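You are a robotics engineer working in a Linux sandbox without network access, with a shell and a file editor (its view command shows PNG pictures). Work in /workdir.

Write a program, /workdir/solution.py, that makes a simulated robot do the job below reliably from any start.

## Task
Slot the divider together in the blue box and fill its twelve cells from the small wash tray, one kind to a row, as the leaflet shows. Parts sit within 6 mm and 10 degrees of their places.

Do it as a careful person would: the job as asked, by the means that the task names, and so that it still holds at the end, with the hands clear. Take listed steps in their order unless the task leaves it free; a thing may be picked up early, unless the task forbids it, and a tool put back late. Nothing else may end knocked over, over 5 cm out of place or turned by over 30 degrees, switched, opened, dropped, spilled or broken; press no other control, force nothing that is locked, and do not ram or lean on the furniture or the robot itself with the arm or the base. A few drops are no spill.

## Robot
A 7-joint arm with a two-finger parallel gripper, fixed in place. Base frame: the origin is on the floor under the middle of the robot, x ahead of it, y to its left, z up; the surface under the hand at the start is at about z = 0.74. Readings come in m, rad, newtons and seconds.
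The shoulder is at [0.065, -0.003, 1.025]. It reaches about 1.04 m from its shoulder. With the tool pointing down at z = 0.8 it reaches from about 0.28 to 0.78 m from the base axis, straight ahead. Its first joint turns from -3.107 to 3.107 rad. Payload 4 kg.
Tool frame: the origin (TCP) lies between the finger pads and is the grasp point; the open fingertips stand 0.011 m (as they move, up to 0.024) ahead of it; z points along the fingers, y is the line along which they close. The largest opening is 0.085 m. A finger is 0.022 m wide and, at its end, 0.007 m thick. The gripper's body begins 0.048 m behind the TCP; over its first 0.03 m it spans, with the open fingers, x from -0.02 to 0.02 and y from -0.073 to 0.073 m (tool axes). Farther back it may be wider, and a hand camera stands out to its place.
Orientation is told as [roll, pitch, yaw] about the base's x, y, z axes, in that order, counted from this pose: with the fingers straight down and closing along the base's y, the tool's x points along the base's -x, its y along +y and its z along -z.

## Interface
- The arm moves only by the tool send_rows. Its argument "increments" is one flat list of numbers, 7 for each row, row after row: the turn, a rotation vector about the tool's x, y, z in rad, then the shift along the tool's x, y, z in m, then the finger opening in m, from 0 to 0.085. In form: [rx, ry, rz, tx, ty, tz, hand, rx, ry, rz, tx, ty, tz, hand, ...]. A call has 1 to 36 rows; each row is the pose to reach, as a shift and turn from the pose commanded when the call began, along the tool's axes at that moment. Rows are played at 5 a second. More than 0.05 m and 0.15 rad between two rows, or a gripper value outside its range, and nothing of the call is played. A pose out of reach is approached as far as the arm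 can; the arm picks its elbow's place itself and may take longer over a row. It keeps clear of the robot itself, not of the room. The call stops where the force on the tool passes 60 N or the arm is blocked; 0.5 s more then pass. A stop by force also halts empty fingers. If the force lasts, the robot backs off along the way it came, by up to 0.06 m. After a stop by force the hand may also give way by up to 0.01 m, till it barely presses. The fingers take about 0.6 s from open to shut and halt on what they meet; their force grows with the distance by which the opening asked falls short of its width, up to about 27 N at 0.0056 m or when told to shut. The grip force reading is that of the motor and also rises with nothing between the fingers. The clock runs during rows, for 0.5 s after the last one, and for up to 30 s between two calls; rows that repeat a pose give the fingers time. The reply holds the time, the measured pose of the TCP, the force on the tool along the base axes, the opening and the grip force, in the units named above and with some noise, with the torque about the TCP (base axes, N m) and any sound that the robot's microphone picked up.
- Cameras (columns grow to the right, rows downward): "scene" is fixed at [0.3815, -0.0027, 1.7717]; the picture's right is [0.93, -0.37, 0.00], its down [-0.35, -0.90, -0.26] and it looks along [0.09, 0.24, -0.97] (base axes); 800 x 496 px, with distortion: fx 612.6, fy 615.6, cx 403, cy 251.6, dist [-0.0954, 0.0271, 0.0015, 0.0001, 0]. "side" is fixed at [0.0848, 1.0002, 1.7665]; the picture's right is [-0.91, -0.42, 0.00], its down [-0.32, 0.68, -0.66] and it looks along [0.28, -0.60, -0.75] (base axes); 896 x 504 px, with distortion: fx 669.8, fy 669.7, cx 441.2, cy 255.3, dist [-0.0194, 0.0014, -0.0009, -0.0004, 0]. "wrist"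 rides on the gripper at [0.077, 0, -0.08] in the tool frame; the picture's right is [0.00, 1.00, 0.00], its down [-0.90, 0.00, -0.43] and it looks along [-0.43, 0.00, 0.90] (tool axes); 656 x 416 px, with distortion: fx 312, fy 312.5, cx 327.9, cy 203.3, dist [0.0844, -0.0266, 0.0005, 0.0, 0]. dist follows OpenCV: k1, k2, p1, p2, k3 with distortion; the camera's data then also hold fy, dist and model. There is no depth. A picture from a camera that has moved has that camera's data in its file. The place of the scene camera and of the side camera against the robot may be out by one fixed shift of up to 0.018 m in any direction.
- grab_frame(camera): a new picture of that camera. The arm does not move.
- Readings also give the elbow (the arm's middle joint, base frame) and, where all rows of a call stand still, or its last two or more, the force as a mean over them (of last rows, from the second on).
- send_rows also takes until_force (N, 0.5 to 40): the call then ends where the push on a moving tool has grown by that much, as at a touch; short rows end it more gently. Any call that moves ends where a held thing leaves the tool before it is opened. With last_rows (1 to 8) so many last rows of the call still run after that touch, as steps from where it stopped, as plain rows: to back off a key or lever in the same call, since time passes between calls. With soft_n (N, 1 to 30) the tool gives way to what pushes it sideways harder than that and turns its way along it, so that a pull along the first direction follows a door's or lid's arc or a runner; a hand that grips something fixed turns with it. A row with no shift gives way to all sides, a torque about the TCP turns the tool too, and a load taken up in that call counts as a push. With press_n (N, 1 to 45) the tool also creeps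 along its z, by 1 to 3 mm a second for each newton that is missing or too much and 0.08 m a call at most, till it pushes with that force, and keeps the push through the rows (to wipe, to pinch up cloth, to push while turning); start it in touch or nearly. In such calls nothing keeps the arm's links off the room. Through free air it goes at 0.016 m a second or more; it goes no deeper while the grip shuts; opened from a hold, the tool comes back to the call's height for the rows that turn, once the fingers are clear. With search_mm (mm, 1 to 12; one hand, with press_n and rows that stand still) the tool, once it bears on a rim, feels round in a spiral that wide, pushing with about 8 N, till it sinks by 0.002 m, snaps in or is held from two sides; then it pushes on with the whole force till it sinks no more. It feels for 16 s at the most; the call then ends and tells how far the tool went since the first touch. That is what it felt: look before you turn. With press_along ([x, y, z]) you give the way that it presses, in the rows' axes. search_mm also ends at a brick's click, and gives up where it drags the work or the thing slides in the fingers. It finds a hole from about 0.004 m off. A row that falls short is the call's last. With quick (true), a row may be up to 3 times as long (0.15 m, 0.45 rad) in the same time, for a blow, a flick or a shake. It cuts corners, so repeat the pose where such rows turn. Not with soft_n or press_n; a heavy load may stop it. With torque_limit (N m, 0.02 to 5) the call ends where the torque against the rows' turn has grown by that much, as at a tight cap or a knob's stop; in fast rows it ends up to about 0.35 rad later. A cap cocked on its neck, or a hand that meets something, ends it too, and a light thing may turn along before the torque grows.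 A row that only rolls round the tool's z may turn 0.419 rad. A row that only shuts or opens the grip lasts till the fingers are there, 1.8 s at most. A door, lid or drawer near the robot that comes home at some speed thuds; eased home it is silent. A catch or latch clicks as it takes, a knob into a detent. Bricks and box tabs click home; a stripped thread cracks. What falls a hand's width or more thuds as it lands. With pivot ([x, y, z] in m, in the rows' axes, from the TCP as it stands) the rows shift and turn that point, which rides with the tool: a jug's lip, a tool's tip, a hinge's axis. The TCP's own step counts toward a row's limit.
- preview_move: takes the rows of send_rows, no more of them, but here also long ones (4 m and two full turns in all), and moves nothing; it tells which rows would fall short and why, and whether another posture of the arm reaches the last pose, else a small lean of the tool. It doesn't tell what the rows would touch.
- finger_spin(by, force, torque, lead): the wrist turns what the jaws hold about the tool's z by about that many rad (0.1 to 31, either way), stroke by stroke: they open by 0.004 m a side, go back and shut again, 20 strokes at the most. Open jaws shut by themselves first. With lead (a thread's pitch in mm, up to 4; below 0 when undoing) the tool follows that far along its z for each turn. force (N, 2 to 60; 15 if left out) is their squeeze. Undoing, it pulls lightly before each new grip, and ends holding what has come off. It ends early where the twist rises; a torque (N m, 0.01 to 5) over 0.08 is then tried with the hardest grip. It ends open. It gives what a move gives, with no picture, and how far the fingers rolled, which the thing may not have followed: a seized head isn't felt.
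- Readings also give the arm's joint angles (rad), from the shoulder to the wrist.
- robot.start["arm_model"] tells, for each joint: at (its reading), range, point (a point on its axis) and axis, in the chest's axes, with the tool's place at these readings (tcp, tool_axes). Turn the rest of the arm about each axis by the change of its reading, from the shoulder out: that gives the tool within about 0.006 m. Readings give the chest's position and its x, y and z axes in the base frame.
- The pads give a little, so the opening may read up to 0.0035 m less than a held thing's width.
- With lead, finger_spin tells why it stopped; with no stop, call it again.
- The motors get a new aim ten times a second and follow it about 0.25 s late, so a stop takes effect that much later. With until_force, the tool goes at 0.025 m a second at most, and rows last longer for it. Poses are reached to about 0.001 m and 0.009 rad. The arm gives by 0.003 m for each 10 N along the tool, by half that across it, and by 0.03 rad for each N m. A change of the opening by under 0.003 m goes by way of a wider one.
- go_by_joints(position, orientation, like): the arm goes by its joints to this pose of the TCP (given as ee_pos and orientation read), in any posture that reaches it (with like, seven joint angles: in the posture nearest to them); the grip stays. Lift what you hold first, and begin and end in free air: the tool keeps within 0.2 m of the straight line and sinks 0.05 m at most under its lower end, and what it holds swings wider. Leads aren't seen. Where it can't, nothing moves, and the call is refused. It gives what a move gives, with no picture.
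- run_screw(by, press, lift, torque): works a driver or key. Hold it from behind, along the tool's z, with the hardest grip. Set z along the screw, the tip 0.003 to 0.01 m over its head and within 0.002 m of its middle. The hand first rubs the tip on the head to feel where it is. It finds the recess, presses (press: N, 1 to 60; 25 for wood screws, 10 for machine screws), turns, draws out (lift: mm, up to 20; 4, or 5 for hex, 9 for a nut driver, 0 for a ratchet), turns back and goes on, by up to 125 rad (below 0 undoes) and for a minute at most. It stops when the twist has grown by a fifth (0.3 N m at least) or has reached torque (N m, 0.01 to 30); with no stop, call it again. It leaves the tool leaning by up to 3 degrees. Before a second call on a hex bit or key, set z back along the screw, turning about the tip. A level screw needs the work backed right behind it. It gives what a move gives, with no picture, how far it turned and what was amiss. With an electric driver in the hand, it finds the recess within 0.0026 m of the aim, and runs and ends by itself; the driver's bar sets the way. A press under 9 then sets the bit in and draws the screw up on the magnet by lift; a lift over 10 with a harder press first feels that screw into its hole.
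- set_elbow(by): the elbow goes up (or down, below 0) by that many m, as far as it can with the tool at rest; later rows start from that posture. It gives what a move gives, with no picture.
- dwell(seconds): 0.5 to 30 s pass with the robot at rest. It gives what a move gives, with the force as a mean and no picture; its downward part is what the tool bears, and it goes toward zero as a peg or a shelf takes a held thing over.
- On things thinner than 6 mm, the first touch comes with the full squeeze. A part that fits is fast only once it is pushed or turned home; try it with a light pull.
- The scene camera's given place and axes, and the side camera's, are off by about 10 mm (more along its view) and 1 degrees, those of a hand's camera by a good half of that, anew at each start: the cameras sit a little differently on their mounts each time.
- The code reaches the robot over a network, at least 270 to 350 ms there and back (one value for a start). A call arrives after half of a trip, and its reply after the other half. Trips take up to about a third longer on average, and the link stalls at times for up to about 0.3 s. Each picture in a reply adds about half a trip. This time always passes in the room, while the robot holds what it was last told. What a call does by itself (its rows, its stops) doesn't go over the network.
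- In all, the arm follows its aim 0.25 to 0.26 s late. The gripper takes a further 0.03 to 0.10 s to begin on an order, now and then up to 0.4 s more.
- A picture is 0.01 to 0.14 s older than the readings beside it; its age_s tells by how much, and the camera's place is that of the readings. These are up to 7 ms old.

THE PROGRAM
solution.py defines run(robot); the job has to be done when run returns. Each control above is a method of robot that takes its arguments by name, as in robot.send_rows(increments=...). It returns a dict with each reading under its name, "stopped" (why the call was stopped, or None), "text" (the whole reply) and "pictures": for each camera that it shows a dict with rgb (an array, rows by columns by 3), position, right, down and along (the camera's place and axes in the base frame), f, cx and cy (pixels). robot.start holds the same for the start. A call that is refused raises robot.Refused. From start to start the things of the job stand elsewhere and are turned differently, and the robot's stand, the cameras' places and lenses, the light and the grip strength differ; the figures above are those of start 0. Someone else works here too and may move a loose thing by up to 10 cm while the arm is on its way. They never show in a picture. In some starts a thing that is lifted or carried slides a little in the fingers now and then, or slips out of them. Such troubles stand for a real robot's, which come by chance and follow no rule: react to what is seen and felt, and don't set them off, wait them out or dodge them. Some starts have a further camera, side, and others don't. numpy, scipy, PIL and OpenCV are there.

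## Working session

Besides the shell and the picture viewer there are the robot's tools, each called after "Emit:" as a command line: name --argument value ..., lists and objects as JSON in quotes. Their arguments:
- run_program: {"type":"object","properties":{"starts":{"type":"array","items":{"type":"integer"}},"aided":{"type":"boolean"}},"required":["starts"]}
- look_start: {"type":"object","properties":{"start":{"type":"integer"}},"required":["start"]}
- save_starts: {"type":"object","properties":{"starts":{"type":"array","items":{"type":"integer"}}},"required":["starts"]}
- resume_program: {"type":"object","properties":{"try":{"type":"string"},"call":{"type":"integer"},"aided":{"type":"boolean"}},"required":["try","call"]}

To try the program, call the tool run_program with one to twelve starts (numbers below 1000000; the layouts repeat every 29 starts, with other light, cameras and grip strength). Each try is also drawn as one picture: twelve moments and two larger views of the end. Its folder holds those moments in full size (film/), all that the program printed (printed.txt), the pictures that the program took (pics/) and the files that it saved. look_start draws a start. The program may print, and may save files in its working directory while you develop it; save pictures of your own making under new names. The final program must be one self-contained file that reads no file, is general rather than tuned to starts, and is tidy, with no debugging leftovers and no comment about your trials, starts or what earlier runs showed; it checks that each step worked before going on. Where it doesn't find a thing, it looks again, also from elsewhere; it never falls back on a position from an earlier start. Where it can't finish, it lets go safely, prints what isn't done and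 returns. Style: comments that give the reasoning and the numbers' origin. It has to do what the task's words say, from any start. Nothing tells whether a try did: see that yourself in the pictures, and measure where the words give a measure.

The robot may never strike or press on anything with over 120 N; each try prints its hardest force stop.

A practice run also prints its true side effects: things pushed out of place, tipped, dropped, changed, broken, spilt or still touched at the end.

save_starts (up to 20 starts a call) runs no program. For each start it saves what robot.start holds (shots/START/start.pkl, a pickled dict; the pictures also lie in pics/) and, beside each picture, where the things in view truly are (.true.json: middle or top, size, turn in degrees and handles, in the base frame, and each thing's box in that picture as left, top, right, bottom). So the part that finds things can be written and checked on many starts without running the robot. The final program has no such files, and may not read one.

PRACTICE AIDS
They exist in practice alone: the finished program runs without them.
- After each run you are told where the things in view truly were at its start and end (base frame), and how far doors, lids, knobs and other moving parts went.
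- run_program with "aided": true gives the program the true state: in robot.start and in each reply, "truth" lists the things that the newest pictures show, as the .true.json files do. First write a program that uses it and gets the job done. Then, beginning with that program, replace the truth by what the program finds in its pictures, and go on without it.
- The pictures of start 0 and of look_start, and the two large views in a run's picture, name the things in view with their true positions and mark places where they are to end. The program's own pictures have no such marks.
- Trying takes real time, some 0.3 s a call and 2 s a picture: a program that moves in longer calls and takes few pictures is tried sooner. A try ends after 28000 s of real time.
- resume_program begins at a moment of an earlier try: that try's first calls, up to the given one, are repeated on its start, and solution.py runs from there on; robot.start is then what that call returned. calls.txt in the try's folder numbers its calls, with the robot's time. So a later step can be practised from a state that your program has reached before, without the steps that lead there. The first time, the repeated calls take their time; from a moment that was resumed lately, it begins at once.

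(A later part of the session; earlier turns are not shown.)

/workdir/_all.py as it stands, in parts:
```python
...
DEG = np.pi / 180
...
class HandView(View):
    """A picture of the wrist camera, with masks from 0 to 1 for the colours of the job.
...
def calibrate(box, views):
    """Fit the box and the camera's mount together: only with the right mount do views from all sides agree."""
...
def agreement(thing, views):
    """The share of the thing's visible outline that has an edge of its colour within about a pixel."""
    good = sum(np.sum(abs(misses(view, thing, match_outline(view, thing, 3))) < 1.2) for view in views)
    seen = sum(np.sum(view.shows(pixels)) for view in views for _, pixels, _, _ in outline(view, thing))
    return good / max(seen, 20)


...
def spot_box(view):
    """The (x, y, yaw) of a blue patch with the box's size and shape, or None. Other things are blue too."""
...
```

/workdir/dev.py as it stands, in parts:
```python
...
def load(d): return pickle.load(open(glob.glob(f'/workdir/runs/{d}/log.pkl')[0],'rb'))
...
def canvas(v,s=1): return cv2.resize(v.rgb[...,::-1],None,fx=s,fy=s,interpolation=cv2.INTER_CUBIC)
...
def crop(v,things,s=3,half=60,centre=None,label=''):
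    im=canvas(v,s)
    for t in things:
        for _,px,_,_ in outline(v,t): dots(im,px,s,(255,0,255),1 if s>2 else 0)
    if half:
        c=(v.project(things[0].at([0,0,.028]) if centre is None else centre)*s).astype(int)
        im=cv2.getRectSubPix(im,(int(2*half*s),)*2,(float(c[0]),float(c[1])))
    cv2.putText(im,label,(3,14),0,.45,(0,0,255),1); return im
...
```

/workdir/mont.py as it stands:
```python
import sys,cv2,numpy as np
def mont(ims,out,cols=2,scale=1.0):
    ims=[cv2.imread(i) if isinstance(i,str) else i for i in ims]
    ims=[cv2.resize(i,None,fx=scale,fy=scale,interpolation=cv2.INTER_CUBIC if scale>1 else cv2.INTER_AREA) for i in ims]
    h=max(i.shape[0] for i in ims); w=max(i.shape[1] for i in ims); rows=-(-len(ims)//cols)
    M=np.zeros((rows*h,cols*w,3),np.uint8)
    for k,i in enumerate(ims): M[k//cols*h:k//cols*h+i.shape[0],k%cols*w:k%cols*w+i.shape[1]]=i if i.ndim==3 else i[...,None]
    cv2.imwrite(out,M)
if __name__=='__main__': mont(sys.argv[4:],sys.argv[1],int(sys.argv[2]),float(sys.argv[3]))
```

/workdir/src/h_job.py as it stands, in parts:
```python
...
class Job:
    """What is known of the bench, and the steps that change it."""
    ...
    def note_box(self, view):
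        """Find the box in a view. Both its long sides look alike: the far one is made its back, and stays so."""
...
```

```bash
cd /workdir && cat src/e_things.py
```

```text
# ======================================================================================================================
# Fitting a thing to pictures
# ======================================================================================================================

Piece = collections.namedtuple("Piece", "corners pixels lengths normals colour depth")


def piece_in(view, thing, corners, colour):
    """A convex piece of a thing as the view shows it: the corners and sides of its hull, in their order."""
    pixels = view.project(thing.at(corners))
    order = cv2.convexHull(pixels.astype(np.float32), returnPoints=False)[:, 0]
    sides = np.roll(pixels[order], -1, axis=0) - pixels[order]
    return Piece(corners[order], pixels[order], np.linalg.norm(sides, axis=1), unit(sides[:, ::-1] * [1, -1] + 1e-12),
                 colour, np.linalg.norm(thing.at(corners.mean(0)) - view.p))


def outline(view, thing, fine=True):
    """Yields the edges that the thing should show: points on it, their pixels, outward normals, the colour inside.

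    A fine outline of the box is its rim alone, since its foot is rounded and lies in shade.
    """
    if thing.kind in BORDERS:
        corners, colour = BORDERS[thing.kind]
        sides = np.linspace(corners[:-1], corners[1:], 121)
        points, onward = sides[:-1].reshape(-1, 3), sides[1:].reshape(-1, 3)
        pixels = view.project(thing.at(points))
        yield points, pixels, unit(view.project(thing.at(onward)) - pixels + 1e-9)[:, ::-1] * [1, -1], colour
        return
    pieces = [piece_in(view, thing, *shape) for shape in SHAPES[thing.kind] + BORES.get(thing.kind, [])]
    for piece in pieces:
        along = np.r_[0, np.cumsum(piece.lengths)]  # a point every 2.5 pixels, 300 at the most
        where = np.interp(np.arange(0, along[-1], max(2.5, along[-1] / 300)), along, np.arange(len(along)))
        side, share = where.astype(int), (where % 1)[:, None]
        points = piece.corners[side] * (1 - share) + np.roll(piece.corners, -1, axis=0)[side] * share
        pixels = view.project(thing.at(points))
        free = points[:, 2] > (piece.corners[:, 2].max() - 1e-4 if fine and thing.kind == "box" else -1)
        for other in pieces:  # no edge shows behind another piece, nor of brass against brass
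            if other is not piece and (piece.colour == "brass" or other.depth < piece.depth):
                free &= np.einsum("nkc,kc->nk", pixels[:, None] - other.pixels, other.normals).max(1) > 1.5
        if view.screens and free.any():
            free &= ~view.screened(thing.at(points), view.screens)
        if free.any():
            yield points[free], pixels[free], piece.normals[side][free], piece.colour


def find_edges(view, colour, pixels, normals, reach):
    """Along each normal, within `reach` pixels: is there a clear fall of the colour, and where is it steepest?"""
    steps = np.arange(-reach - 3, reach + 3.1, 0.5)  # 3 pixels (6 steps) to spare for the filter
    grid = pixels[:, None] + steps[:, None] * normals[:, None]
    fall = -2 * ndimage.gaussian_filter1d(sample(view.tint(colour), grid), 2.0, axis=1, order=1, mode="nearest")
    clear = ndimage.minimum_filter1d(sample(view.clear, grid), 9, axis=1) > 0.99
    rows, best = np.arange(len(pixels)), fall[:, 6:-6].argmax(1) + 6
    before, peak, after = (fall[rows, best + k] for k in (-1, 0, 1))
    offset = steps[best] + 0.25 * (after - before) / np.maximum(2 * peak - before - after, 1e-6)  # top of a parabola
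    steep = (peak > 4) & (peak >= np.maximum(before, after))  # 4 levels a pixel is more than grain gives
    return steep & clear[rows, best] & clear[:, len(steps) // 2], pixels + offset[:, None] * normals


def match_outline(view, thing, reach):
    """Rows of: a point on the thing, the pixel where its edge was found, the edge's normal."""
    matches = [np.zeros((0, 7))]
    for points, pixels, normals, colour in outline(view, thing, fine=reach < 8):
        found, edge = find_edges(view, colour, pixels, normals, reach)
        matches.append(np.c_[points, edge, normals][found])
    return np.vstack(matches)


def misses(view, thing, match):
    return np.sum((view.project(thing.at(match[:, :3])) - match[:, 3:5]) * match[:, 5:], 1)


def freedom(shift, rise, yaw, lean=0.0):
    """The ways in which a fit may move a thing, each as large as its error is expected to be."""
    spread = np.array([shift, shift, rise, lean, lean, yaw])
    return np.diag(spread)[spread > 0]


def refine(thing, views, free, reaches):
    """Draw the thing's outline onto the nearest edges, looking less far (pixels) in each round."""
    x = np.zeros(len(free))
    for reach in reaches:
        matches = [match_outline(view, thing.moved(x @ free), reach) for view in views]
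        scale = reach / 6

        def residuals(x):
            # A Cauchy loss lets false edges go; a weak pull to the first guess holds what the edges leave open.
            guess = thing.moved(x @ free)
            miss = np.concatenate([misses(view, guess, match) for view, match in zip(views, matches)])
            return np.r_[scale * np.sign(miss) * np.sqrt(np.log1p((miss / scale) ** 2)), 0.5 * x]
        x = least_squares(residuals, x, ftol=1e-4, max_nfev=15).x
    return thing.moved(x @ free)


def calibrate(box, views):
    """Fit the box and the camera's mount together: only with the right mount do views from all sides agree."""
    x = np.zeros(9)  # in units of 10 mm and 10 mrad
    free = freedom(0.01, 0, 0.01)
    for reach in (20, 10, 4, 3):  # a mount that is off by 6 mm and 0.6 degrees shifts near edges by 10 to 15 pixels
        matches = [match_outline(view.correct(x[3:] * 0.01), box.moved(x[:3] @ free), reach) for view in views]

        def residuals(x):
            guess = box.moved(x[:3] @ free)
            return np.concatenate([misses(v.correct(x[3:] * 0.01), guess, m) for v, m in zip(views, matches)])
        x = least_squares(residuals, x, loss="cauchy", f_scale=reach / 8, ftol=1e-5).x
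    return box.moved(x[:3] @ free), x[3:] * 0.01


def agreement(thing, views):
    """The share of the thing's visible outline that has an edge of its colour within about a pixel."""
    good = sum(np.sum(abs(misses(view, thing, match_outline(view, thing, 3))) < 1.2) for view in views)
    seen = sum(np.sum(view.shows(pixels)) for view in views for _, pixels, _, _ in outline(view, thing))
    return good / max(seen, 20)


def overlap(thing, views):
    """Let the open pixels under the thing vote: its own colour for it, bench against it, another part's neither.

    Returns the sum of the votes, weighed by area in mm2, and their mean. Bench counts for less against a strip,
    which has notches and may be half hidden by the rack.
    """
    total = area = 0.0
    for view in views:
        pieces = sorted(SHAPES[thing.kind], key=lambda shape: -np.linalg.norm(thing.at(shape[0].mean(0)) - view.p))
        hulls = [view.project(thing.at(corners)) for corners, _ in pieces]
        low, high = (np.clip(end(np.vstack(hulls), 0) + margin, 0, [view.width, view.height]).astype(int)
                     for end, margin in ((np.min, -1), (np.max, 2)))
        if (high - low).min() < 2:
            continue
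        window = np.s_[low[1]:high[1], low[0]:high[0]]
        label = np.zeros((high - low)[::-1], np.uint8)
        for k, hull in enumerate(hulls):
            fill_hull(label, hull - low, k + 1)
        weight = view.open[window] * (1000 * np.linalg.norm(thing.p - view.p) / view.focal[0]) ** 2
        for k, (_, colour) in enumerate(pieces):
            vote = view.part[window] + getattr(view, colour)[window] - (0.6 if thing.is_strip else 1.1)
            total += np.sum((weight * vote)[label == k + 1])
        area += np.sum(weight[label > 0])
    return total, total / max(area, 500)


def merit(thing, views):
    """Ranks rival fits by both their edges and the area that they account for."""
    return agreement(thing, views) * max(overlap(thing, views)[0], 1) ** 0.5


def is_there(part, views, least):
    """Edges and colours must both speak for a part; with two thirds of its edges found, less colour will do."""
    score = agreement(part, views)
    return score > least and overlap(part, views)[1] > (0.15 if score < 0.68 else 0.0)


def climb(thing, views, steps):
    """A coarse fit: take steps (shifts and turns in the thing's axes) for as long as the overlap grows."""
    steps = np.diag(steps)[np.nonzero(steps)]
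    best = overlap(thing, views)[0]
    for scale in (1, 1, 0.5, 0.25):
        for step in np.vstack([steps, -steps]) * scale:
            for _ in range(8):
                guess = thing.moved(np.r_[thing.R @ step[:3], thing.R @ step[3:]])
                score = overlap(guess, views)[0]
                if score <= best:
                    break
                thing, best = guess, score
    return thing


def hex_contrast(part, view, spins):
    """For each spin of a fitting about its axis: how much contrast lies along the visible edges of its hexagon?

    These edges are partly brass against brass, so any change of colour counts.
    """
    radius, low, high, _ = HEXAGON
    corners = np.array([prism(radius, low, high, 6) @ about_z(-spin) for spin in spins])
    along = corners[:, [1, 2, 3, 4, 5, 0, 7, 8, 9, 10, 11, 6]] - corners
    points = np.hstack([corners + share * along for share in np.linspace(0.1, 0.9, 6)])
    along = np.tile(along, (1, 6, 1))
    sight = part.local(view.p) - points
    pixels = view.project(part.at(points))
    seen = (np.sum(np.cross(along, UP) * sight, 2) > 0) | (sight[..., 2] * (points[..., 2] - (low + high) / 2) > 0)
    seen &= view.shows(pixels)
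    if seen.sum(1).min() < 4:
        return np.zeros(len(spins))
    seen[seen] = ~view.screened(part.at(points[seen]), view.screens + [s for s in part.solids() if s.half[0] < radius])
    across = 0.7 * unit(view.project(part.at(points + 0.05 * along)) - pixels)[..., ::-1] * [1, -1]
    image = cv2.GaussianBlur(view.rgb.astype(np.float32), (0, 0), 0.6)
    scores = []
    for shift in itertools.product(np.arange(-2, 2.1, 0.5), repeat=2):  # the part's place may be off by 2 pixels
        step = np.linalg.norm(sample(image, pixels + shift + across) - sample(image, pixels + shift - across), axis=2)
        scores.append(np.sum(np.sqrt(step) * seen, 1) / np.maximum(seen.sum(1), 4))
    return np.max(scores, 0) * seen.mean()


def turn_to_hex(part, views, span=30):
    """Spin a fitting by up to `span` degrees either way until its hexagon fits."""
    spins = np.linspace(-span, span, 31) * DEG
    scores = ndimage.gaussian_filter1d(sum(hex_contrast(part, view, spins) for view in views), 0.8)
    return Thing(part.kind, part.p, part.R @ about_z(spins[np.argmax(scores - 1e-6 * abs(spins))]))


def sharpen(part, views, free, reaches):
    """A fine fit. A fitting's place and spin depend on each other, so they are fitted in turn."""
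    part = refine(part, views, free, reaches)
    if part.is_strip:
        return part
    return turn_to_hex(refine(turn_to_hex(part, views), views, free, (3,)), views, 10)


def fit_standing(guesses, views):
    """The best fit among upright parts of different kinds at one spot."""
    if guesses[0].is_strip:
        fits = [refine(climb(guess, views, [0.008, 0.002, 0, 0, 0, 0]), views, freedom(0.003, 0, 0.2), (5, 3))
                for guess in guesses]
        # A short strip fits a long one in all but its ends, so the long one wins a near tie.
        return max(fits, key=lambda fit: agreement(fit, views) + 0.06 * (fit.kind == "long strip"))
    free = freedom(0.003, 0.002, 0.1)
    fits = [refine(climb(guess, views, [0.008, 0.008, 0, 0, 0, 0]), views, free, (4, 3)) for guess in guesses]
    part = sharpen(max(fits, key=lambda fit: merit(fit, views)), views, free, (3,))
    for level in (BENCH_Z, BENCH_Z + TRAY_FLOOR):
        if abs(part.p[2] - level) < TRAY_FLOOR / 2:
            part.p[2] = level
    return part


def fit_near(guesses, views):
    """The best fit among guesses that are nearly right but may be off in any way."""
    fits = [sharpen(guess, views, freedom(0.003, 0.003, 0.1, 0.1), (8, 6, 4, 3)) for guess in guesses]
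    return max(fits, key=lambda fit: merit(fit, views))


def any_way_up(kinds, middle):
    """Guesses for a fallen part. A fitting that lies on its hexagon and its top leans by about 97 degrees."""
    guesses = []
    for kind in kinds:
        leans = (0, 45, 90) if kind in STRIP_HALF else (10, 55, 97, 135, 170)
        for lean, yaw in itertools.product(leans, range(0, 360, 20)):
            R = about_z(yaw * DEG) @ turn([lean * DEG, 0, 0])
            guesses.append(Thing(kind, middle - MIDDLE * R[:, 2], R))
    return guesses


def fit_fallen(guesses, views):
    """Fit the likeliest guess of each kind and lean coarsely, and the five best of these finely."""
    ranked = sorted(guesses, key=lambda guess: overlap(guess, views)[0])
    likeliest = {(guess.kind, round(guess.lean, 1)): guess for guess in ranked}
    fits = [climb(guess, views, [0.016, 0.006, 0.006, 0.3, 0.12, 0.12] if guess.is_strip
                  else [0.006, 0.006, 0.006, 0.25, 0.25, 0]) for guess in likeliest.values()]
    return fit_near(sorted(fits, key=lambda fit: -overlap(fit, views)[0])[:5], views)


def notch_contrast(strip, views):
    """How unlike the strip are the places of its notches? Long strips are notched from above, short from below."""
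    places, start = ((-0.042, 0, 0.042), 0.021) if strip.kind == "long strip" else ((-0.021, 0.021), 0.0)
    notches = np.array([[x, 0, start + z] for x in places for z in np.arange(0.003, 0.015, 0.002)])
    total = 0.0
    for view in views:
        pixels = view.project(strip.at([notches + [aside, 0, 0] for aside in (-0.007, 0, 0.007)]))
        left, notch, right = sample(view.rgb, pixels).astype(float)
        unlike = np.minimum(np.linalg.norm(notch - left, axis=1), np.linalg.norm(notch - right, axis=1))
        total += np.sum(unlike * sample(view.clear, pixels).min(0))
    return total


def by_notches(strip, views):
    """A strip's outline does not tell its top from its foot; its notches do."""
    flipped = Thing(strip.kind, strip.at(STRIP_HEIGHT * UP), strip.R @ np.diag([1, -1, -1]))
    return max(strip, flipped, key=lambda either: notch_contrast(either, views))
```

```bash
cd /workdir && cat src/d_edges.py; ls runs/030_start1007/pics | head -40; ls runs/030_start1007/pics | wc -l
```

```text
# ======================================================================================================================
# The things of the job
# ======================================================================================================================

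def prism(radius, low, high, sides=24):
    angles = (np.arange(sides) + 0.5) * 2 * np.pi / sides
    return np.array([[radius * np.cos(a), radius * np.sin(a), z] for z in (low, high) for a in angles])


def block(half_x, half_y, low, high):
    return np.array(list(itertools.product((-half_x, half_x), (-half_y, half_y), (low, high))))


# Sizes as measured on the things. Each thing's origin is the middle of its foot, with z up and x along its length.
BOX_HALF, BOX_HEIGHT, BOX_FLOOR = np.array([0.0855, 0.0645]), 0.046, 0.006
STRIP_HALF = {"long strip": 0.0815, "short strip": 0.0605}
STRIP_HEIGHT, STRIP_THICK = 0.038, 0.003
RACK_FLOOR, TRAY_FLOOR = 0.012, 0.006  # how high over the bench the strips' rack and the wash tray hold a part
BOARD_HALF, BOARD_HEIGHT, BOARD_LEAN = 0.21, 0.297, 28 * DEG  # the leaflet is an A3 board that leans back
# A fitting is a stack of (radius, from, to, colour): a thread, a hexagon of 30 mm across flats, and its own top.
HEX_RADIUS = 0.0173
THREAD, HEXAGON = (0.012, 0.001, 0.014, "brass"), (HEX_RADIUS, 0.014, 0.024, "brass")
PROFILES = {"hose tail": [THREAD, HEXAGON, (0.008, 0.024, 0.060, "brass")],
            "red nipple": [THREAD, HEXAGON, (0.0095, 0.024, 0.04, "brass"), (0.0115, 0.04, 0.058, "red")],
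            "green coupling": [THREAD, HEXAGON, (0.0105, 0.024, 0.049, "brass"), (0.0107, 0.052, 0.055, "green")]}
GRIP_WIDTH = {"long strip": STRIP_THICK, "short strip": STRIP_THICK,
              "hose tail": 0.016, "red nipple": 0.023, "green coupling": 0.022}

# What the camera sees of each kind: convex pieces, as (corners, colour). A strip's corners are cut by 2 mm, and
# the box's rim is rounded, which puts its outline 1.2 mm under its top.
SHAPES = {kind: [(prism(r, low, high, 6 if r == HEX_RADIUS else 24), colour) for r, low, high, colour in profile]
          for kind, profile in PROFILES.items()}
SHAPES.update({kind: [(np.vstack([block(half, STRIP_THICK / 2, 0.002, STRIP_HEIGHT - 0.002),
                                  block(half - 0.002, STRIP_THICK / 2, 0, STRIP_HEIGHT)]), "brass")]
               for kind, half in STRIP_HALF.items()})
SHAPES["box"] = [(block(*BOX_HALF, 0.002, BOX_HEIGHT - 0.0012), "blue")]
BORES = {"hose tail": [(prism(0.005, 0.0599, 0.06), "dark")]}  # from above, the bore is its clearest mark
# Flat things are known by a run of edges: the bench by its right and front edge, the leaflet by its sides and foot.
BORDERS = {"bench": ([(0, 0.5, 0), (0, 0, 0), (-1.2, 0, 0)], "green"),
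           "board": ([(BOARD_HALF, 0, 0.2), (BOARD_HALF, 0, 0), (-BOARD_HALF, 0, 0), (-BOARD_HALF, 0, 0.2)], "white")}

# The leaflet's steps as (kind, x, y, turn in degrees) in the box, whose cells have a pitch of 42 mm. Its view from
# above shows every hexagon with two flats towards the box's ends.
PLACES = ([("long strip", 0, y, 0) for y in (0.021, -0.021)]
          + [("short strip", x, 0, 90) for x in (0, -0.042, 0.042)]
          + [(kind, x, y, 0) for kind, y in zip(PROFILES, (0.042, 0, -0.042)) for x in (-0.063, -0.021, 0.021, 0.063)])
MIDDLE = 0.022  # about the height of the centre of mass of any part


class Thing:
    """A thing of a known kind at a pose."""

    def __init__(self, kind, p, R):
        self.kind, self.p, self.R = kind, np.array(p, float), R

    @property
    def is_strip(self):
        return self.kind in STRIP_HALF

    @property
    def middle(self):
        return self.at(MIDDLE * UP)

    @property
    def yaw(self):
        return bearing(self.R[:, 0])

    @property
    def lean(self):
        return np.arccos(np.clip(self.R[2, 2], -1, 1))

    @property
    def bottom(self):
        return self.corners()[:, 2].min()

    def at(self, local):
        return np.asarray(local) @ self.R.T + self.p

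    def local(self, points):
        return (points - self.p) @ self.R

    def moved(self, x):
        """A copy that is shifted by x[:3] and turned about its middle by x[3:]."""
        middle, R = self.middle, turn(x[3:6])
        return Thing(self.kind, middle + x[:3] + R @ (self.p - middle), R @ self.R)

    def seen_from(self, p, R):
        """A copy whose pose is counted from (p, R)."""
        return Thing(self.kind, (self.p - p) @ R, R.T @ self.R)

    def carried(self, p, R):
        """The inverse of seen_from."""
        return Thing(self.kind, p + R @ self.p, R @ self.R)

    def corners(self):
        return self.at(np.vstack([corners for corners, _ in SHAPES[self.kind]]))

    def points(self):
        """Points on the surface, close enough together to check for collisions."""
        corners = self.corners()
        return np.linspace(corners[:4], corners[4:8], 25).reshape(-1, 3) if self.is_strip else corners

    def solids(self):
        if self.kind in PROFILES:
            return [Solid(self.at([0, 0, (low + high) / 2]), self.R, [r, r, (high - low) / 2], True)
                    for r, low, high, _ in PROFILES[self.kind]]
        if self.is_strip:
            half = [STRIP_HALF[self.kind], STRIP_THICK / 2, STRIP_HEIGHT / 2]
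            return [Solid(self.at([0, 0, half[2]]), self.R, half)]
        if self.kind == "board":  # made 6 cm thick towards the back, so that no path slips through it
            return [Solid(self.at([0, 0.03, 0.1]), self.R, [BOARD_HALF, 0.03, BOARD_HEIGHT - 0.1])]
        (x, y), z, wall = BOX_HALF, BOX_HEIGHT / 2, 0.0015
        return ([Solid(self.at([side * (x - wall), 0, z]), self.R, [wall, y, z]) for side in (-1, 1)]
                + [Solid(self.at([0, side * (y - wall), z]), self.R, [x, wall, z]) for side in (-1, 1)])


def seat(box, place):
    """The part that belongs at this place, as it is to stand."""
    kind, x, y, angle = place
    return Thing(kind, box.at([x, y, BOX_FLOOR]), box.R @ about_z(angle * DEG))


def symmetry(kind):
    """The turn after which a part looks the same again."""
    return np.pi if kind in STRIP_HALF else np.pi / 3


def turned_copies(thing, step=None):
    angles = np.arange(0, 359 * DEG, step or symmetry(thing.kind))
    return [Thing(thing.kind, thing.p, about_z(angle) @ thing.R) for angle in angles]


def sits_at(part, goal):
    """The task's 6 mm and 10 degrees, less a margin for the error of measuring."""
    return (part.kind == goal.kind and np.linalg.norm(part.middle - goal.middle) < 0.0055 and part.lean < 8 * DEG
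            and abs(wrap(part.yaw - goal.yaw, symmetry(part.kind))) < 7.5 * DEG)


def laid_flat(strip, foot, towards):
    """The strip with the same face up as now, lying level from its foot in this direction."""
    face = np.sign(strip.R[2, 1]) * UP
    return Thing(strip.kind, foot + STRIP_THICK / 2 * UP, np.c_[np.cross(face, towards), face, towards])


def at_rest(part):
    """Take out the small errors of a fit: nearly upright is upright, nearly flat is flat, none is in the bench."""
    if part.lean < 3 * DEG:
        part = Thing(part.kind, part.middle - MIDDLE * UP, about_z(part.yaw))
    if part.is_strip and part.corners()[:, 2].max() < BENCH_Z + 0.007:
        return laid_flat(part, [*part.p[:2], BENCH_Z], unit(part.R[:, 2] * [1, 1, 0]))
    return Thing(part.kind, part.p + max(BENCH_Z - part.bottom, 0) * UP, part.R)


# ======================================================================================================================
# Pictures
# ======================================================================================================================

# Weights of R, G and B that make each colour stand out; all but "dark" are nearly blind to greys.
TINTS = {"blue": (-0.5, -0.5, 1.0), "brass": (0.8, 0.2, -1.0), "red": (1.0, -1.0, 0.0),
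         "green": (-1.0, 1.0, 0.0), "white": (1.0, -0.5, 0.0), "dark": (-0.4, -0.4, 0.0)}


def sample(image, pixels):
    """The image's values at an array of (column, row); zero outside it."""
    flat = np.asarray(pixels, np.float32).reshape(len(pixels), -1, 2)
    values = cv2.remap(image, flat, None, cv2.INTER_LINEAR, borderMode=cv2.BORDER_CONSTANT)
    return values.reshape(np.shape(pixels)[:-1] + image.shape[2:])


def fill_hull(image, pixels, value):
    hull = cv2.convexHull(np.round(np.reshape(pixels, (-1, 2)) * 16).astype(np.int32))
    cv2.fillConvexPoly(image, hull, value, cv2.LINE_8, 4)


def is_bench(a, b):
    """The bench's dull green has about three quarters as much red as green, and as much blue as green."""
    return (a < -0.13) & (a > -0.55) & (abs(b) < 0.15) & (a + b < -0.17)


class View:
    """A picture with its camera. `fix` is a shift and a turn, in the camera's axes, that sets its mount right."""

    def __init__(self, picture, fix=(0.0,) * 6):
        self.rgb = np.ascontiguousarray(picture["rgb"])
        self.height, self.width = self.rgb.shape[:2]
        self.focal = np.array([picture["f"], picture.get("fy", picture["f"])])
        self.centre = np.array([picture["cx"], picture["cy"]])
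        self.dist = np.array(picture.get("dist", np.zeros(5)), float)
        self.p0 = np.array(picture["position"], float)
        u, _, vt = np.linalg.svd(np.c_[picture["right"], picture["down"], picture["along"]])
        self.R0 = u @ vt  # the given axes are rounded; this is the nearest true rotation
        self.correct(fix)

    def correct(self, fix):
        self.p = self.p0 + self.R0 @ fix[:3]
        self.R = self.R0 @ turn(fix[3:6])
        return self

    def project(self, points):
        """The pixels of points. Those far outside the view are held at its side, where the lens model still holds."""
        q = (np.asarray(points) - self.p) @ self.R
        depth = np.maximum(q[..., 2], 1e-3)
        x, y = np.clip(q[..., 0] / depth, -1.5, 1.5), np.clip(q[..., 1] / depth, -1.2, 1.2)
        k1, k2, p1, p2, k3 = self.dist
        r2 = x * x + y * y
        gain = 1 + r2 * (k1 + r2 * (k2 + r2 * k3))
        u = x * gain + 2 * p1 * x * y + p2 * (r2 + 2 * x * x)
        v = y * gain + 2 * p2 * x * y + p1 * (r2 + 2 * y * y)
        return np.stack([u, v], -1) * self.focal + self.centre

    def on_level(self, pixels, z):
        """Where the rays through a list of pixels meet the height z."""
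        flat = ((np.asarray(pixels, float) - self.centre) / self.focal).reshape(-1, 1, 2)
        ideal = cv2.undistortPointsIter(flat, np.eye(3), self.dist, None, None, (3, 20, 1e-9))[:, 0]
        rays = unit(np.c_[ideal, np.ones(len(ideal))]) @ self.R.T
        return self.p + rays * ((z - self.p[2]) / np.minimum(rays[:, 2:], -1e-3))

    def chroma(self):
        """log(red / green) and log(blue / green), which shade leaves alone; the 10 calms the grain of dark pixels."""
        log = np.log(self.rgb.astype(np.float32) + 10)
        return log[..., 0] - log[..., 1], log[..., 2] - log[..., 1]


class HandView(View):
    """A picture of the wrist camera, with masks from 0 to 1 for the colours of the job.

    `clear` is where the fingers do not hide the view; `screens` are solids that may hide the thing looked for.
    """

    def __init__(self, picture, fix, opening):
        super().__init__(picture, fix)
        self.tints, self.screens = {}, []
        R = self.R0 @ CAMERA_AXES.T
        self.tool = (self.p0 - R @ CAMERA_AT, R)
        hand = np.zeros((self.height, self.width), np.uint8)
        for finger in self.project(finger_points(opening) @ R.T + self.tool[0]).reshape(2, 18, -1, 2):
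            for k in range(finger.shape[1] - 1):
                fill_hull(hand, finger[:, k:k + 2], 1)
        self.clear = 1 - cv2.dilate(hand, np.ones((7, 7))).astype(np.float32)

        # The bench serves as a colour card: it is brought to a chroma of (-0.27, 0) and a brightness of 1.
        a, b = (cv2.GaussianBlur(c, (0, 0), 0.7) for c in self.chroma())
        bright = self.rgb.mean(2, dtype=np.float32)
        bench = is_bench(a, b)
        if bench.mean() > 0.03:
            a, b = a - np.median(a[bench]) - 0.27, b - np.median(b[bench])
            bright /= np.median(bright[bench])
        # Each ramp lies between the bench's chroma and the colour's own. Brass and the tan strips both lack blue.
        self.red = ramp(a + 0.3 * b, 0.15, 0.4) * ramp(a, 0.15, 0.3)
        self.green = ramp(-a, 0.45, 0.65) * ramp(-b, 0.03, 0.12)
        self.part = np.maximum.reduce([ramp(-b, 0.12, 0.3), self.red, self.green])
        self.brass = self.part - np.maximum(self.red, self.green)
        self.bench = (is_bench(a - 0.06, b) & (bright > 0.35)).astype(np.float32)
        self.white = ramp(bright, 1.1, 1.25) * (1 - self.bench)

    def tint(self, colour):
        if colour not in self.tints:
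            self.tints[colour] = self.rgb.astype(np.float32) @ np.array(TINTS[colour], np.float32)
        return self.tints[colour]

    def shows(self, pixels):
        return sample(self.clear, pixels) > 0.99

    def silhouette(self, things, margin):
        mask = np.zeros((self.height, self.width), np.uint8)
        for thing in things:
            for corners, _ in SHAPES[thing.kind]:
                fill_hull(mask, self.project(thing.at(corners)), 1)
        return cv2.dilate(mask, np.ones((2 * margin + 1,) * 2)).astype(np.float32)

    def screened(self, points, solids):
        """Which points are hidden by a solid? Parts are 6 cm high, so that much of each line of sight is tried."""
        sight = points + np.arange(0.002, 0.06, 0.002)[:, None, None] * unit(self.p - points)
        hidden = np.zeros(len(points), bool)
        for solid in near_to(solids, sight.reshape(-1, 3), 0):
            hidden |= (solid.distance(sight) < 0).any(0)
        return hidden


def explain(views, things):
    """Mark in each view the pixels that these things do not account for (`open`) and the parts among them (`news`)."""
    for view in views:
        view.open = view.clear * (1 - view.silhouette(things, 1) * view.part)
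        view.news = view.open * view.part
000_scene.json
000_scene.png
000_side.json
000_side.png
000_wrist.json
000_wrist.png
001_scene.json
001_scene.png
009_wrist.json
009_wrist.png
012_wrist.json
012_wrist.png
014_wrist.json
014_wrist.png
017_wrist.json
017_wrist.png
021_wrist.json
021_wrist.png
023_wrist.json
023_wrist.png
026_wrist.json
026_wrist.png
028_wrist.json
028_wrist.png
031_wrist.json
031_wrist.png
033_wrist.json
033_wrist.png
037_wrist.json
037_wrist.png
040_wrist.json
040_wrist.png
042_wrist.json
042_wrist.png
048_wrist.json
048_wrist.png
050_wrist.json
050_wrist.png
053_wrist.json
053_wrist.png
360
```

```bash
cd /workdir && cat runs/030_start1007/pics/009_wrist.json; cat py; cat > t60.py <<'E'
from dev import *
import os
from PIL import Image
d=sys.argv[1]
F=sorted(glob.glob(f'runs/{d}/pics/*_wrist.png'))[1:]
def pic(f):
    j=json.load(open(f[:-4]+'.json')); j['rgb']=np.array(Image.open(f).convert('RGB')); return j
print(len(F))
for k in range(int(sys.argv[2])):
    V=[HandView(pic(f),np.zeros(6),0.01) for f in F[13*k:13*k+13]]
    S=[spot_box(v) for v in V]
    print('survey',k,[os.path.basename(f)[:3] for f in F[13*k:13*k+13]])
    for v,s in zip(V,S): print('  ',v.p0, None if s is None else np.r_[s[:2]*1e3,s[2]/DEG])
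    if k==0: cv2.imwrite('v/s.png',mont([canvas(v,.6) for v in V],4) if False else np.vstack([np.hstack([canvas(v,.6) for v in (V+V[:3])[i:i+4]]) for i in range(0,16,4)]))
E
./py t60.py 030_start1007 2
```

```text
{"position": [0.318, 0.4975, 1.1605], "right": [0.0838, -0.9965, 0.0022], "down": [-0.9965, -0.0838, 0.0024], "along": [-0.0022, -0.0024, -1.0], "f": 312.0, "cx": 327.9, "cy": 203.3, "fy": 312.5, "dist": [0.0844, -0.0266, 0.0005, 0.0, 0], "model": "radial", "age_s": 0.045}#!/bin/sh
OMP_NUM_THREADS=1 PYTHONPATH=/workdir:$PYTHONPATH exec python "$@"
176
survey 0 ['009', '012', '014', '017', '021', '023', '026', '028', '031', '033', '037', '040', '042']
   [0.32 0.5  1.16] [430.58 483.   148.8 ]
   [0.12 0.54 1.16] [415.02 485.43 149.52]
   [0.11 0.78 1.16] None
   [0.28 0.61 1.16] [423.34 488.24 148.92]
   [0.44 0.44 1.16] [432.04 484.31 149.02]
   [0.36 0.3  1.16] [432.11 478.93 148.26]
   [0.5  0.13 1.16] [428.23 447.22 136.21]
   [0.57 0.26 1.16] [438.92 481.11 148.38]
   [0.75 0.35 1.16] [456.83 477.76 148.9 ]
   [0.71 0.34 1.16] [457.43 475.9  149.74]
   [0.51 0.4  0.97] [434.54 482.52 149.16]
   [0.51 0.54 0.95] [434.08 486.14 149.09]
   [0.36 0.54 1.03] [430.92 483.87 149.12]
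survey 1 ['048', '050', '053', '055', '059', '062', '064', '067', '069', '072', '076', '079', '083']
   [0.34 0.51 1.16] [167.82 801.39 131.48]
   [0.14 0.55 1.16] [417.33 486.22 148.71]
   [0.13 0.79 1.16] None
   [0.3  0.62 1.16] [424.2  488.43 148.98]
   [0.47 0.45 1.16] [432.58 484.94 149.02]
   [0.38 0.31 1.16] [433.06 480.47 149.16]
   [0.52 0.14 1.16] [440.24 453.88 135.84]
   [0.59 0.26 1.16] None
   [0.78 0.36 1.16] [463.18 475.21 148.55]
   [0.73 0.35 1.16] None
   [0.52 0.4  0.97] [435.26 482.38 148.95]
   [0.52 0.53 0.95] [434.15 486.47 149.09]
   [0.37 0.54 1.03] [431.25 483.41 149.06]
```

View /workdir/v/s.png

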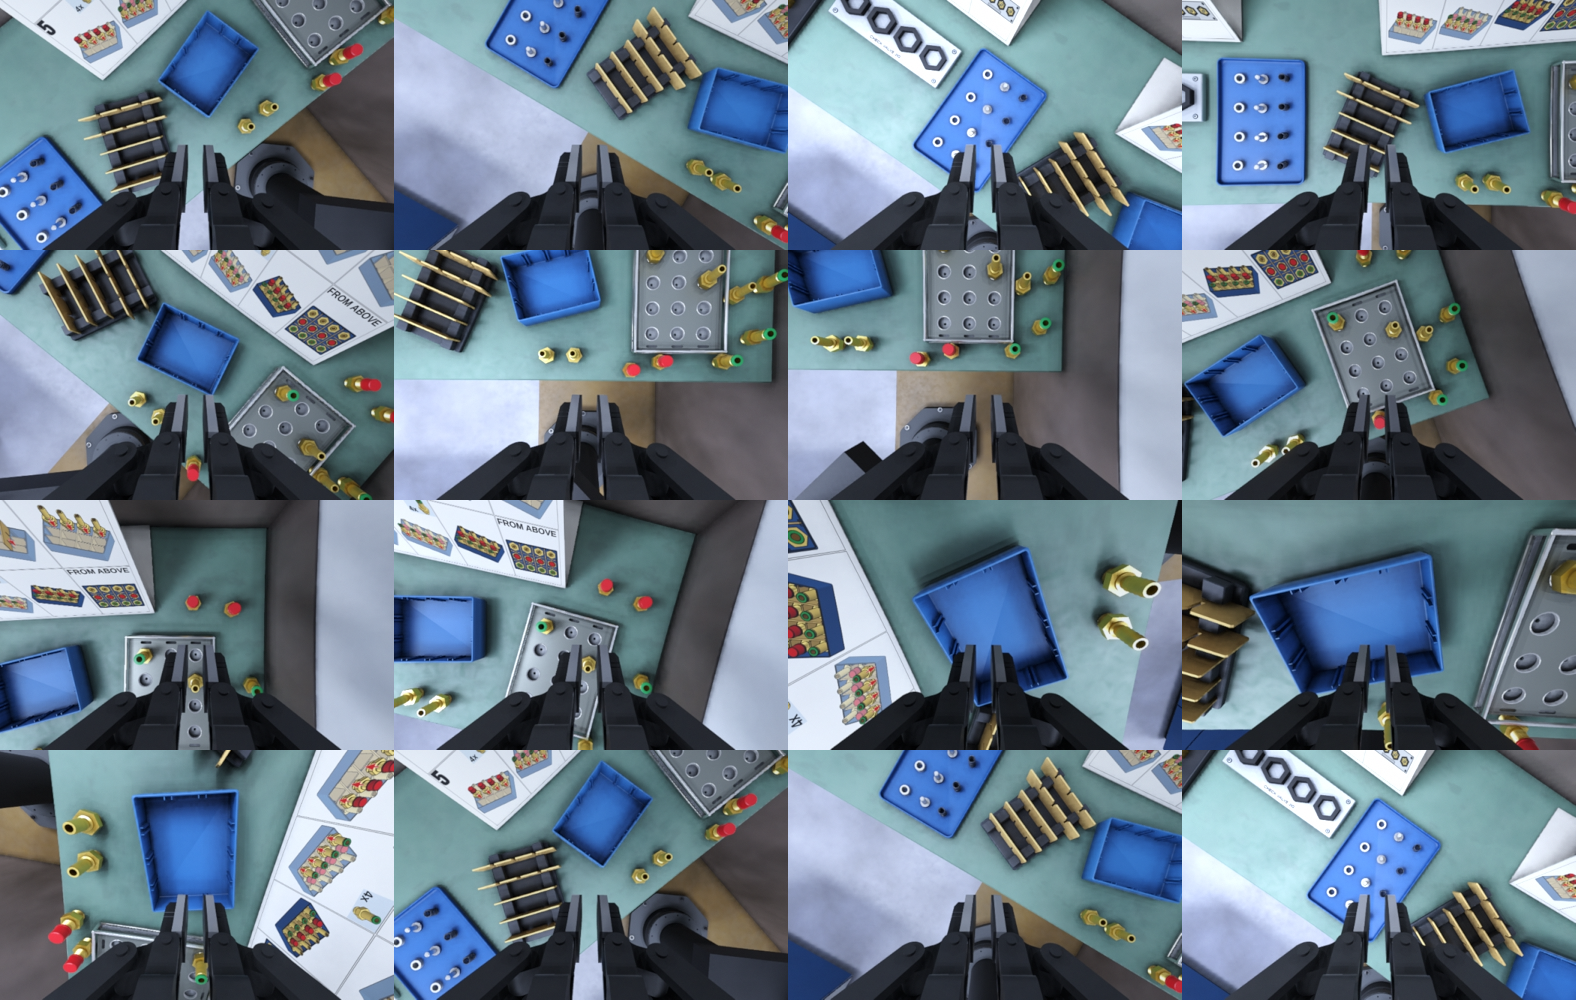

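```bash
cd /workdir && cat > t61.py <<'E'
from dev import *
import os
from PIL import Image
d=sys.argv[1]
F=sorted(glob.glob(f'runs/{d}/pics/*_wrist.png'))[1:]
def pic(f):
    j=json.load(open(f[:-4]+'.json')); j['rgb']=np.array(Image.open(f).convert('RGB')); return j
for k in range(int(sys.argv[2])):
    V=[HandView(pic(f),np.zeros(6),0.01) for f in F[13*k:13*k+13]]
    j=Job.__new__(Job); j.done=set(); j.box=None
    spots = [(view, spot) for view, spot in zip(V, map(spot_box, V)) if spot is not None]
    j.note_box(spots[-1][0])
    steady = [view for view, spot in spots if np.linalg.norm(spot[:2] - j.box.p[:2]) < 0.045]
    box, fix = calibrate(j.box, steady)
    print(k,box.p*1e3,fix*1e3,[V.index(v) for v in steady],np.array([agreement(box,[v]) for v in steady]))
    if k==0:
        ims=[crop(v,[box],2,110,label=str(V.index(v))) for v in steady]
        cv2.imwrite('v/t.png',np.vstack([np.hstack((ims+ims)[i:i+4]) for i in range(0,12,4)]))
E
./py t61.py 030_start1007 9; ./py t61.py 030_start1016 3
```

```text
0 [432.04 483.24 740.  ] [  0.31   0.    -4.38  -5.63   5.16 -14.15] [0, 1, 3, 4, 5, 6, 7, 8, 9, 10, 11, 12] [1.   0.94 0.99 0.99 0.96 0.4  1.   0.97 1.   0.96 0.97 0.95]
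1 [432.01 482.95 740.  ] [  0.53  -0.61  -4.68  -7.83   4.63 -13.75] [1, 3, 4, 5, 6, 8, 10, 11, 12] [0.98 1.   0.98 0.98 0.   0.94 0.93 0.97 0.96]
2 [432.2  483.11 740.  ] [  0.51  -0.27  -4.59  -6.5    4.82 -13.42] [3, 4, 5, 6, 8, 10, 11, 12] [0.99 0.97 0.98 0.   0.94 0.88 0.96 0.97]
3 [432.03 483.09 740.  ] [  0.41  -0.59  -4.65  -7.6    4.89 -14.  ] [3, 4, 5, 6, 8, 10, 11, 12] [1.   0.99 0.98 0.   0.9  0.93 0.96 0.97]
4 [432.21 482.85 740.  ] [  0.31   0.28  -4.49  -5.61   5.7  -13.91] [3, 4, 5, 6, 7, 8, 10, 11, 12] [0.99 0.98 0.98 0.   0.99 0.87 0.9  0.96 0.96]
5 [432.12 482.98 740.  ] [  0.33  -1.07  -4.81  -8.67   5.22 -13.27] [0, 1, 3, 4, 5, 6, 10, 11, 12] [0.99 0.99 1.   0.98 0.96 0.   0.98 0.97 0.96]
6 [431.92 483.1  740.  ] [  0.34  -0.53  -4.48  -7.72   4.95 -12.93] [1, 3, 4, 5, 6, 8, 10, 11, 12] [0.99 0.99 0.98 0.98 0.   0.97 0.94 0.97 0.97]
7 [431.91 483.01 740.  ] [  0.44  -0.32  -4.63  -7.05   4.6  -14.03] [3, 4, 5, 6, 10, 11, 12] [0.99 0.99 0.97 0.   0.98 0.97 0.95]
8 [431.95 483.02 740.  ] [  0.02  -0.64  -4.6   -8.     5.76 -13.63] [1, 3, 4, 5, 8, 10, 11, 12] [0.97 0.99 0.98 0.97 0.93 0.95 0.97 0.96]
0 [453.43 477.57 740.  ] [ -0.3    1.35   2.09 -12.44   0.33  -1.72] [0, 1, 3, 4, 5, 6, 7, 10, 11, 12] [0.99 0.99 1.   0.95 1.   0.   0.96 0.95 0.98 0.95]
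1 [453.59 477.76 740.  ] [ -0.15   1.15   2.02 -12.45  -0.17  -1.04] [0, 1, 3, 4, 5, 6, 10, 11, 12] [1.   0.99 0.99 0.99 0.99 0.   0.97 0.95 0.98]
2 [453.41 477.64 740.  ] [  0.24   1.43   2.   -12.43  -1.05  -1.32] [0, 1, 3, 4, 5, 10, 11, 12] [0.99 1.   0.99 0.99 1.   0.96 0.98 0.95]
```

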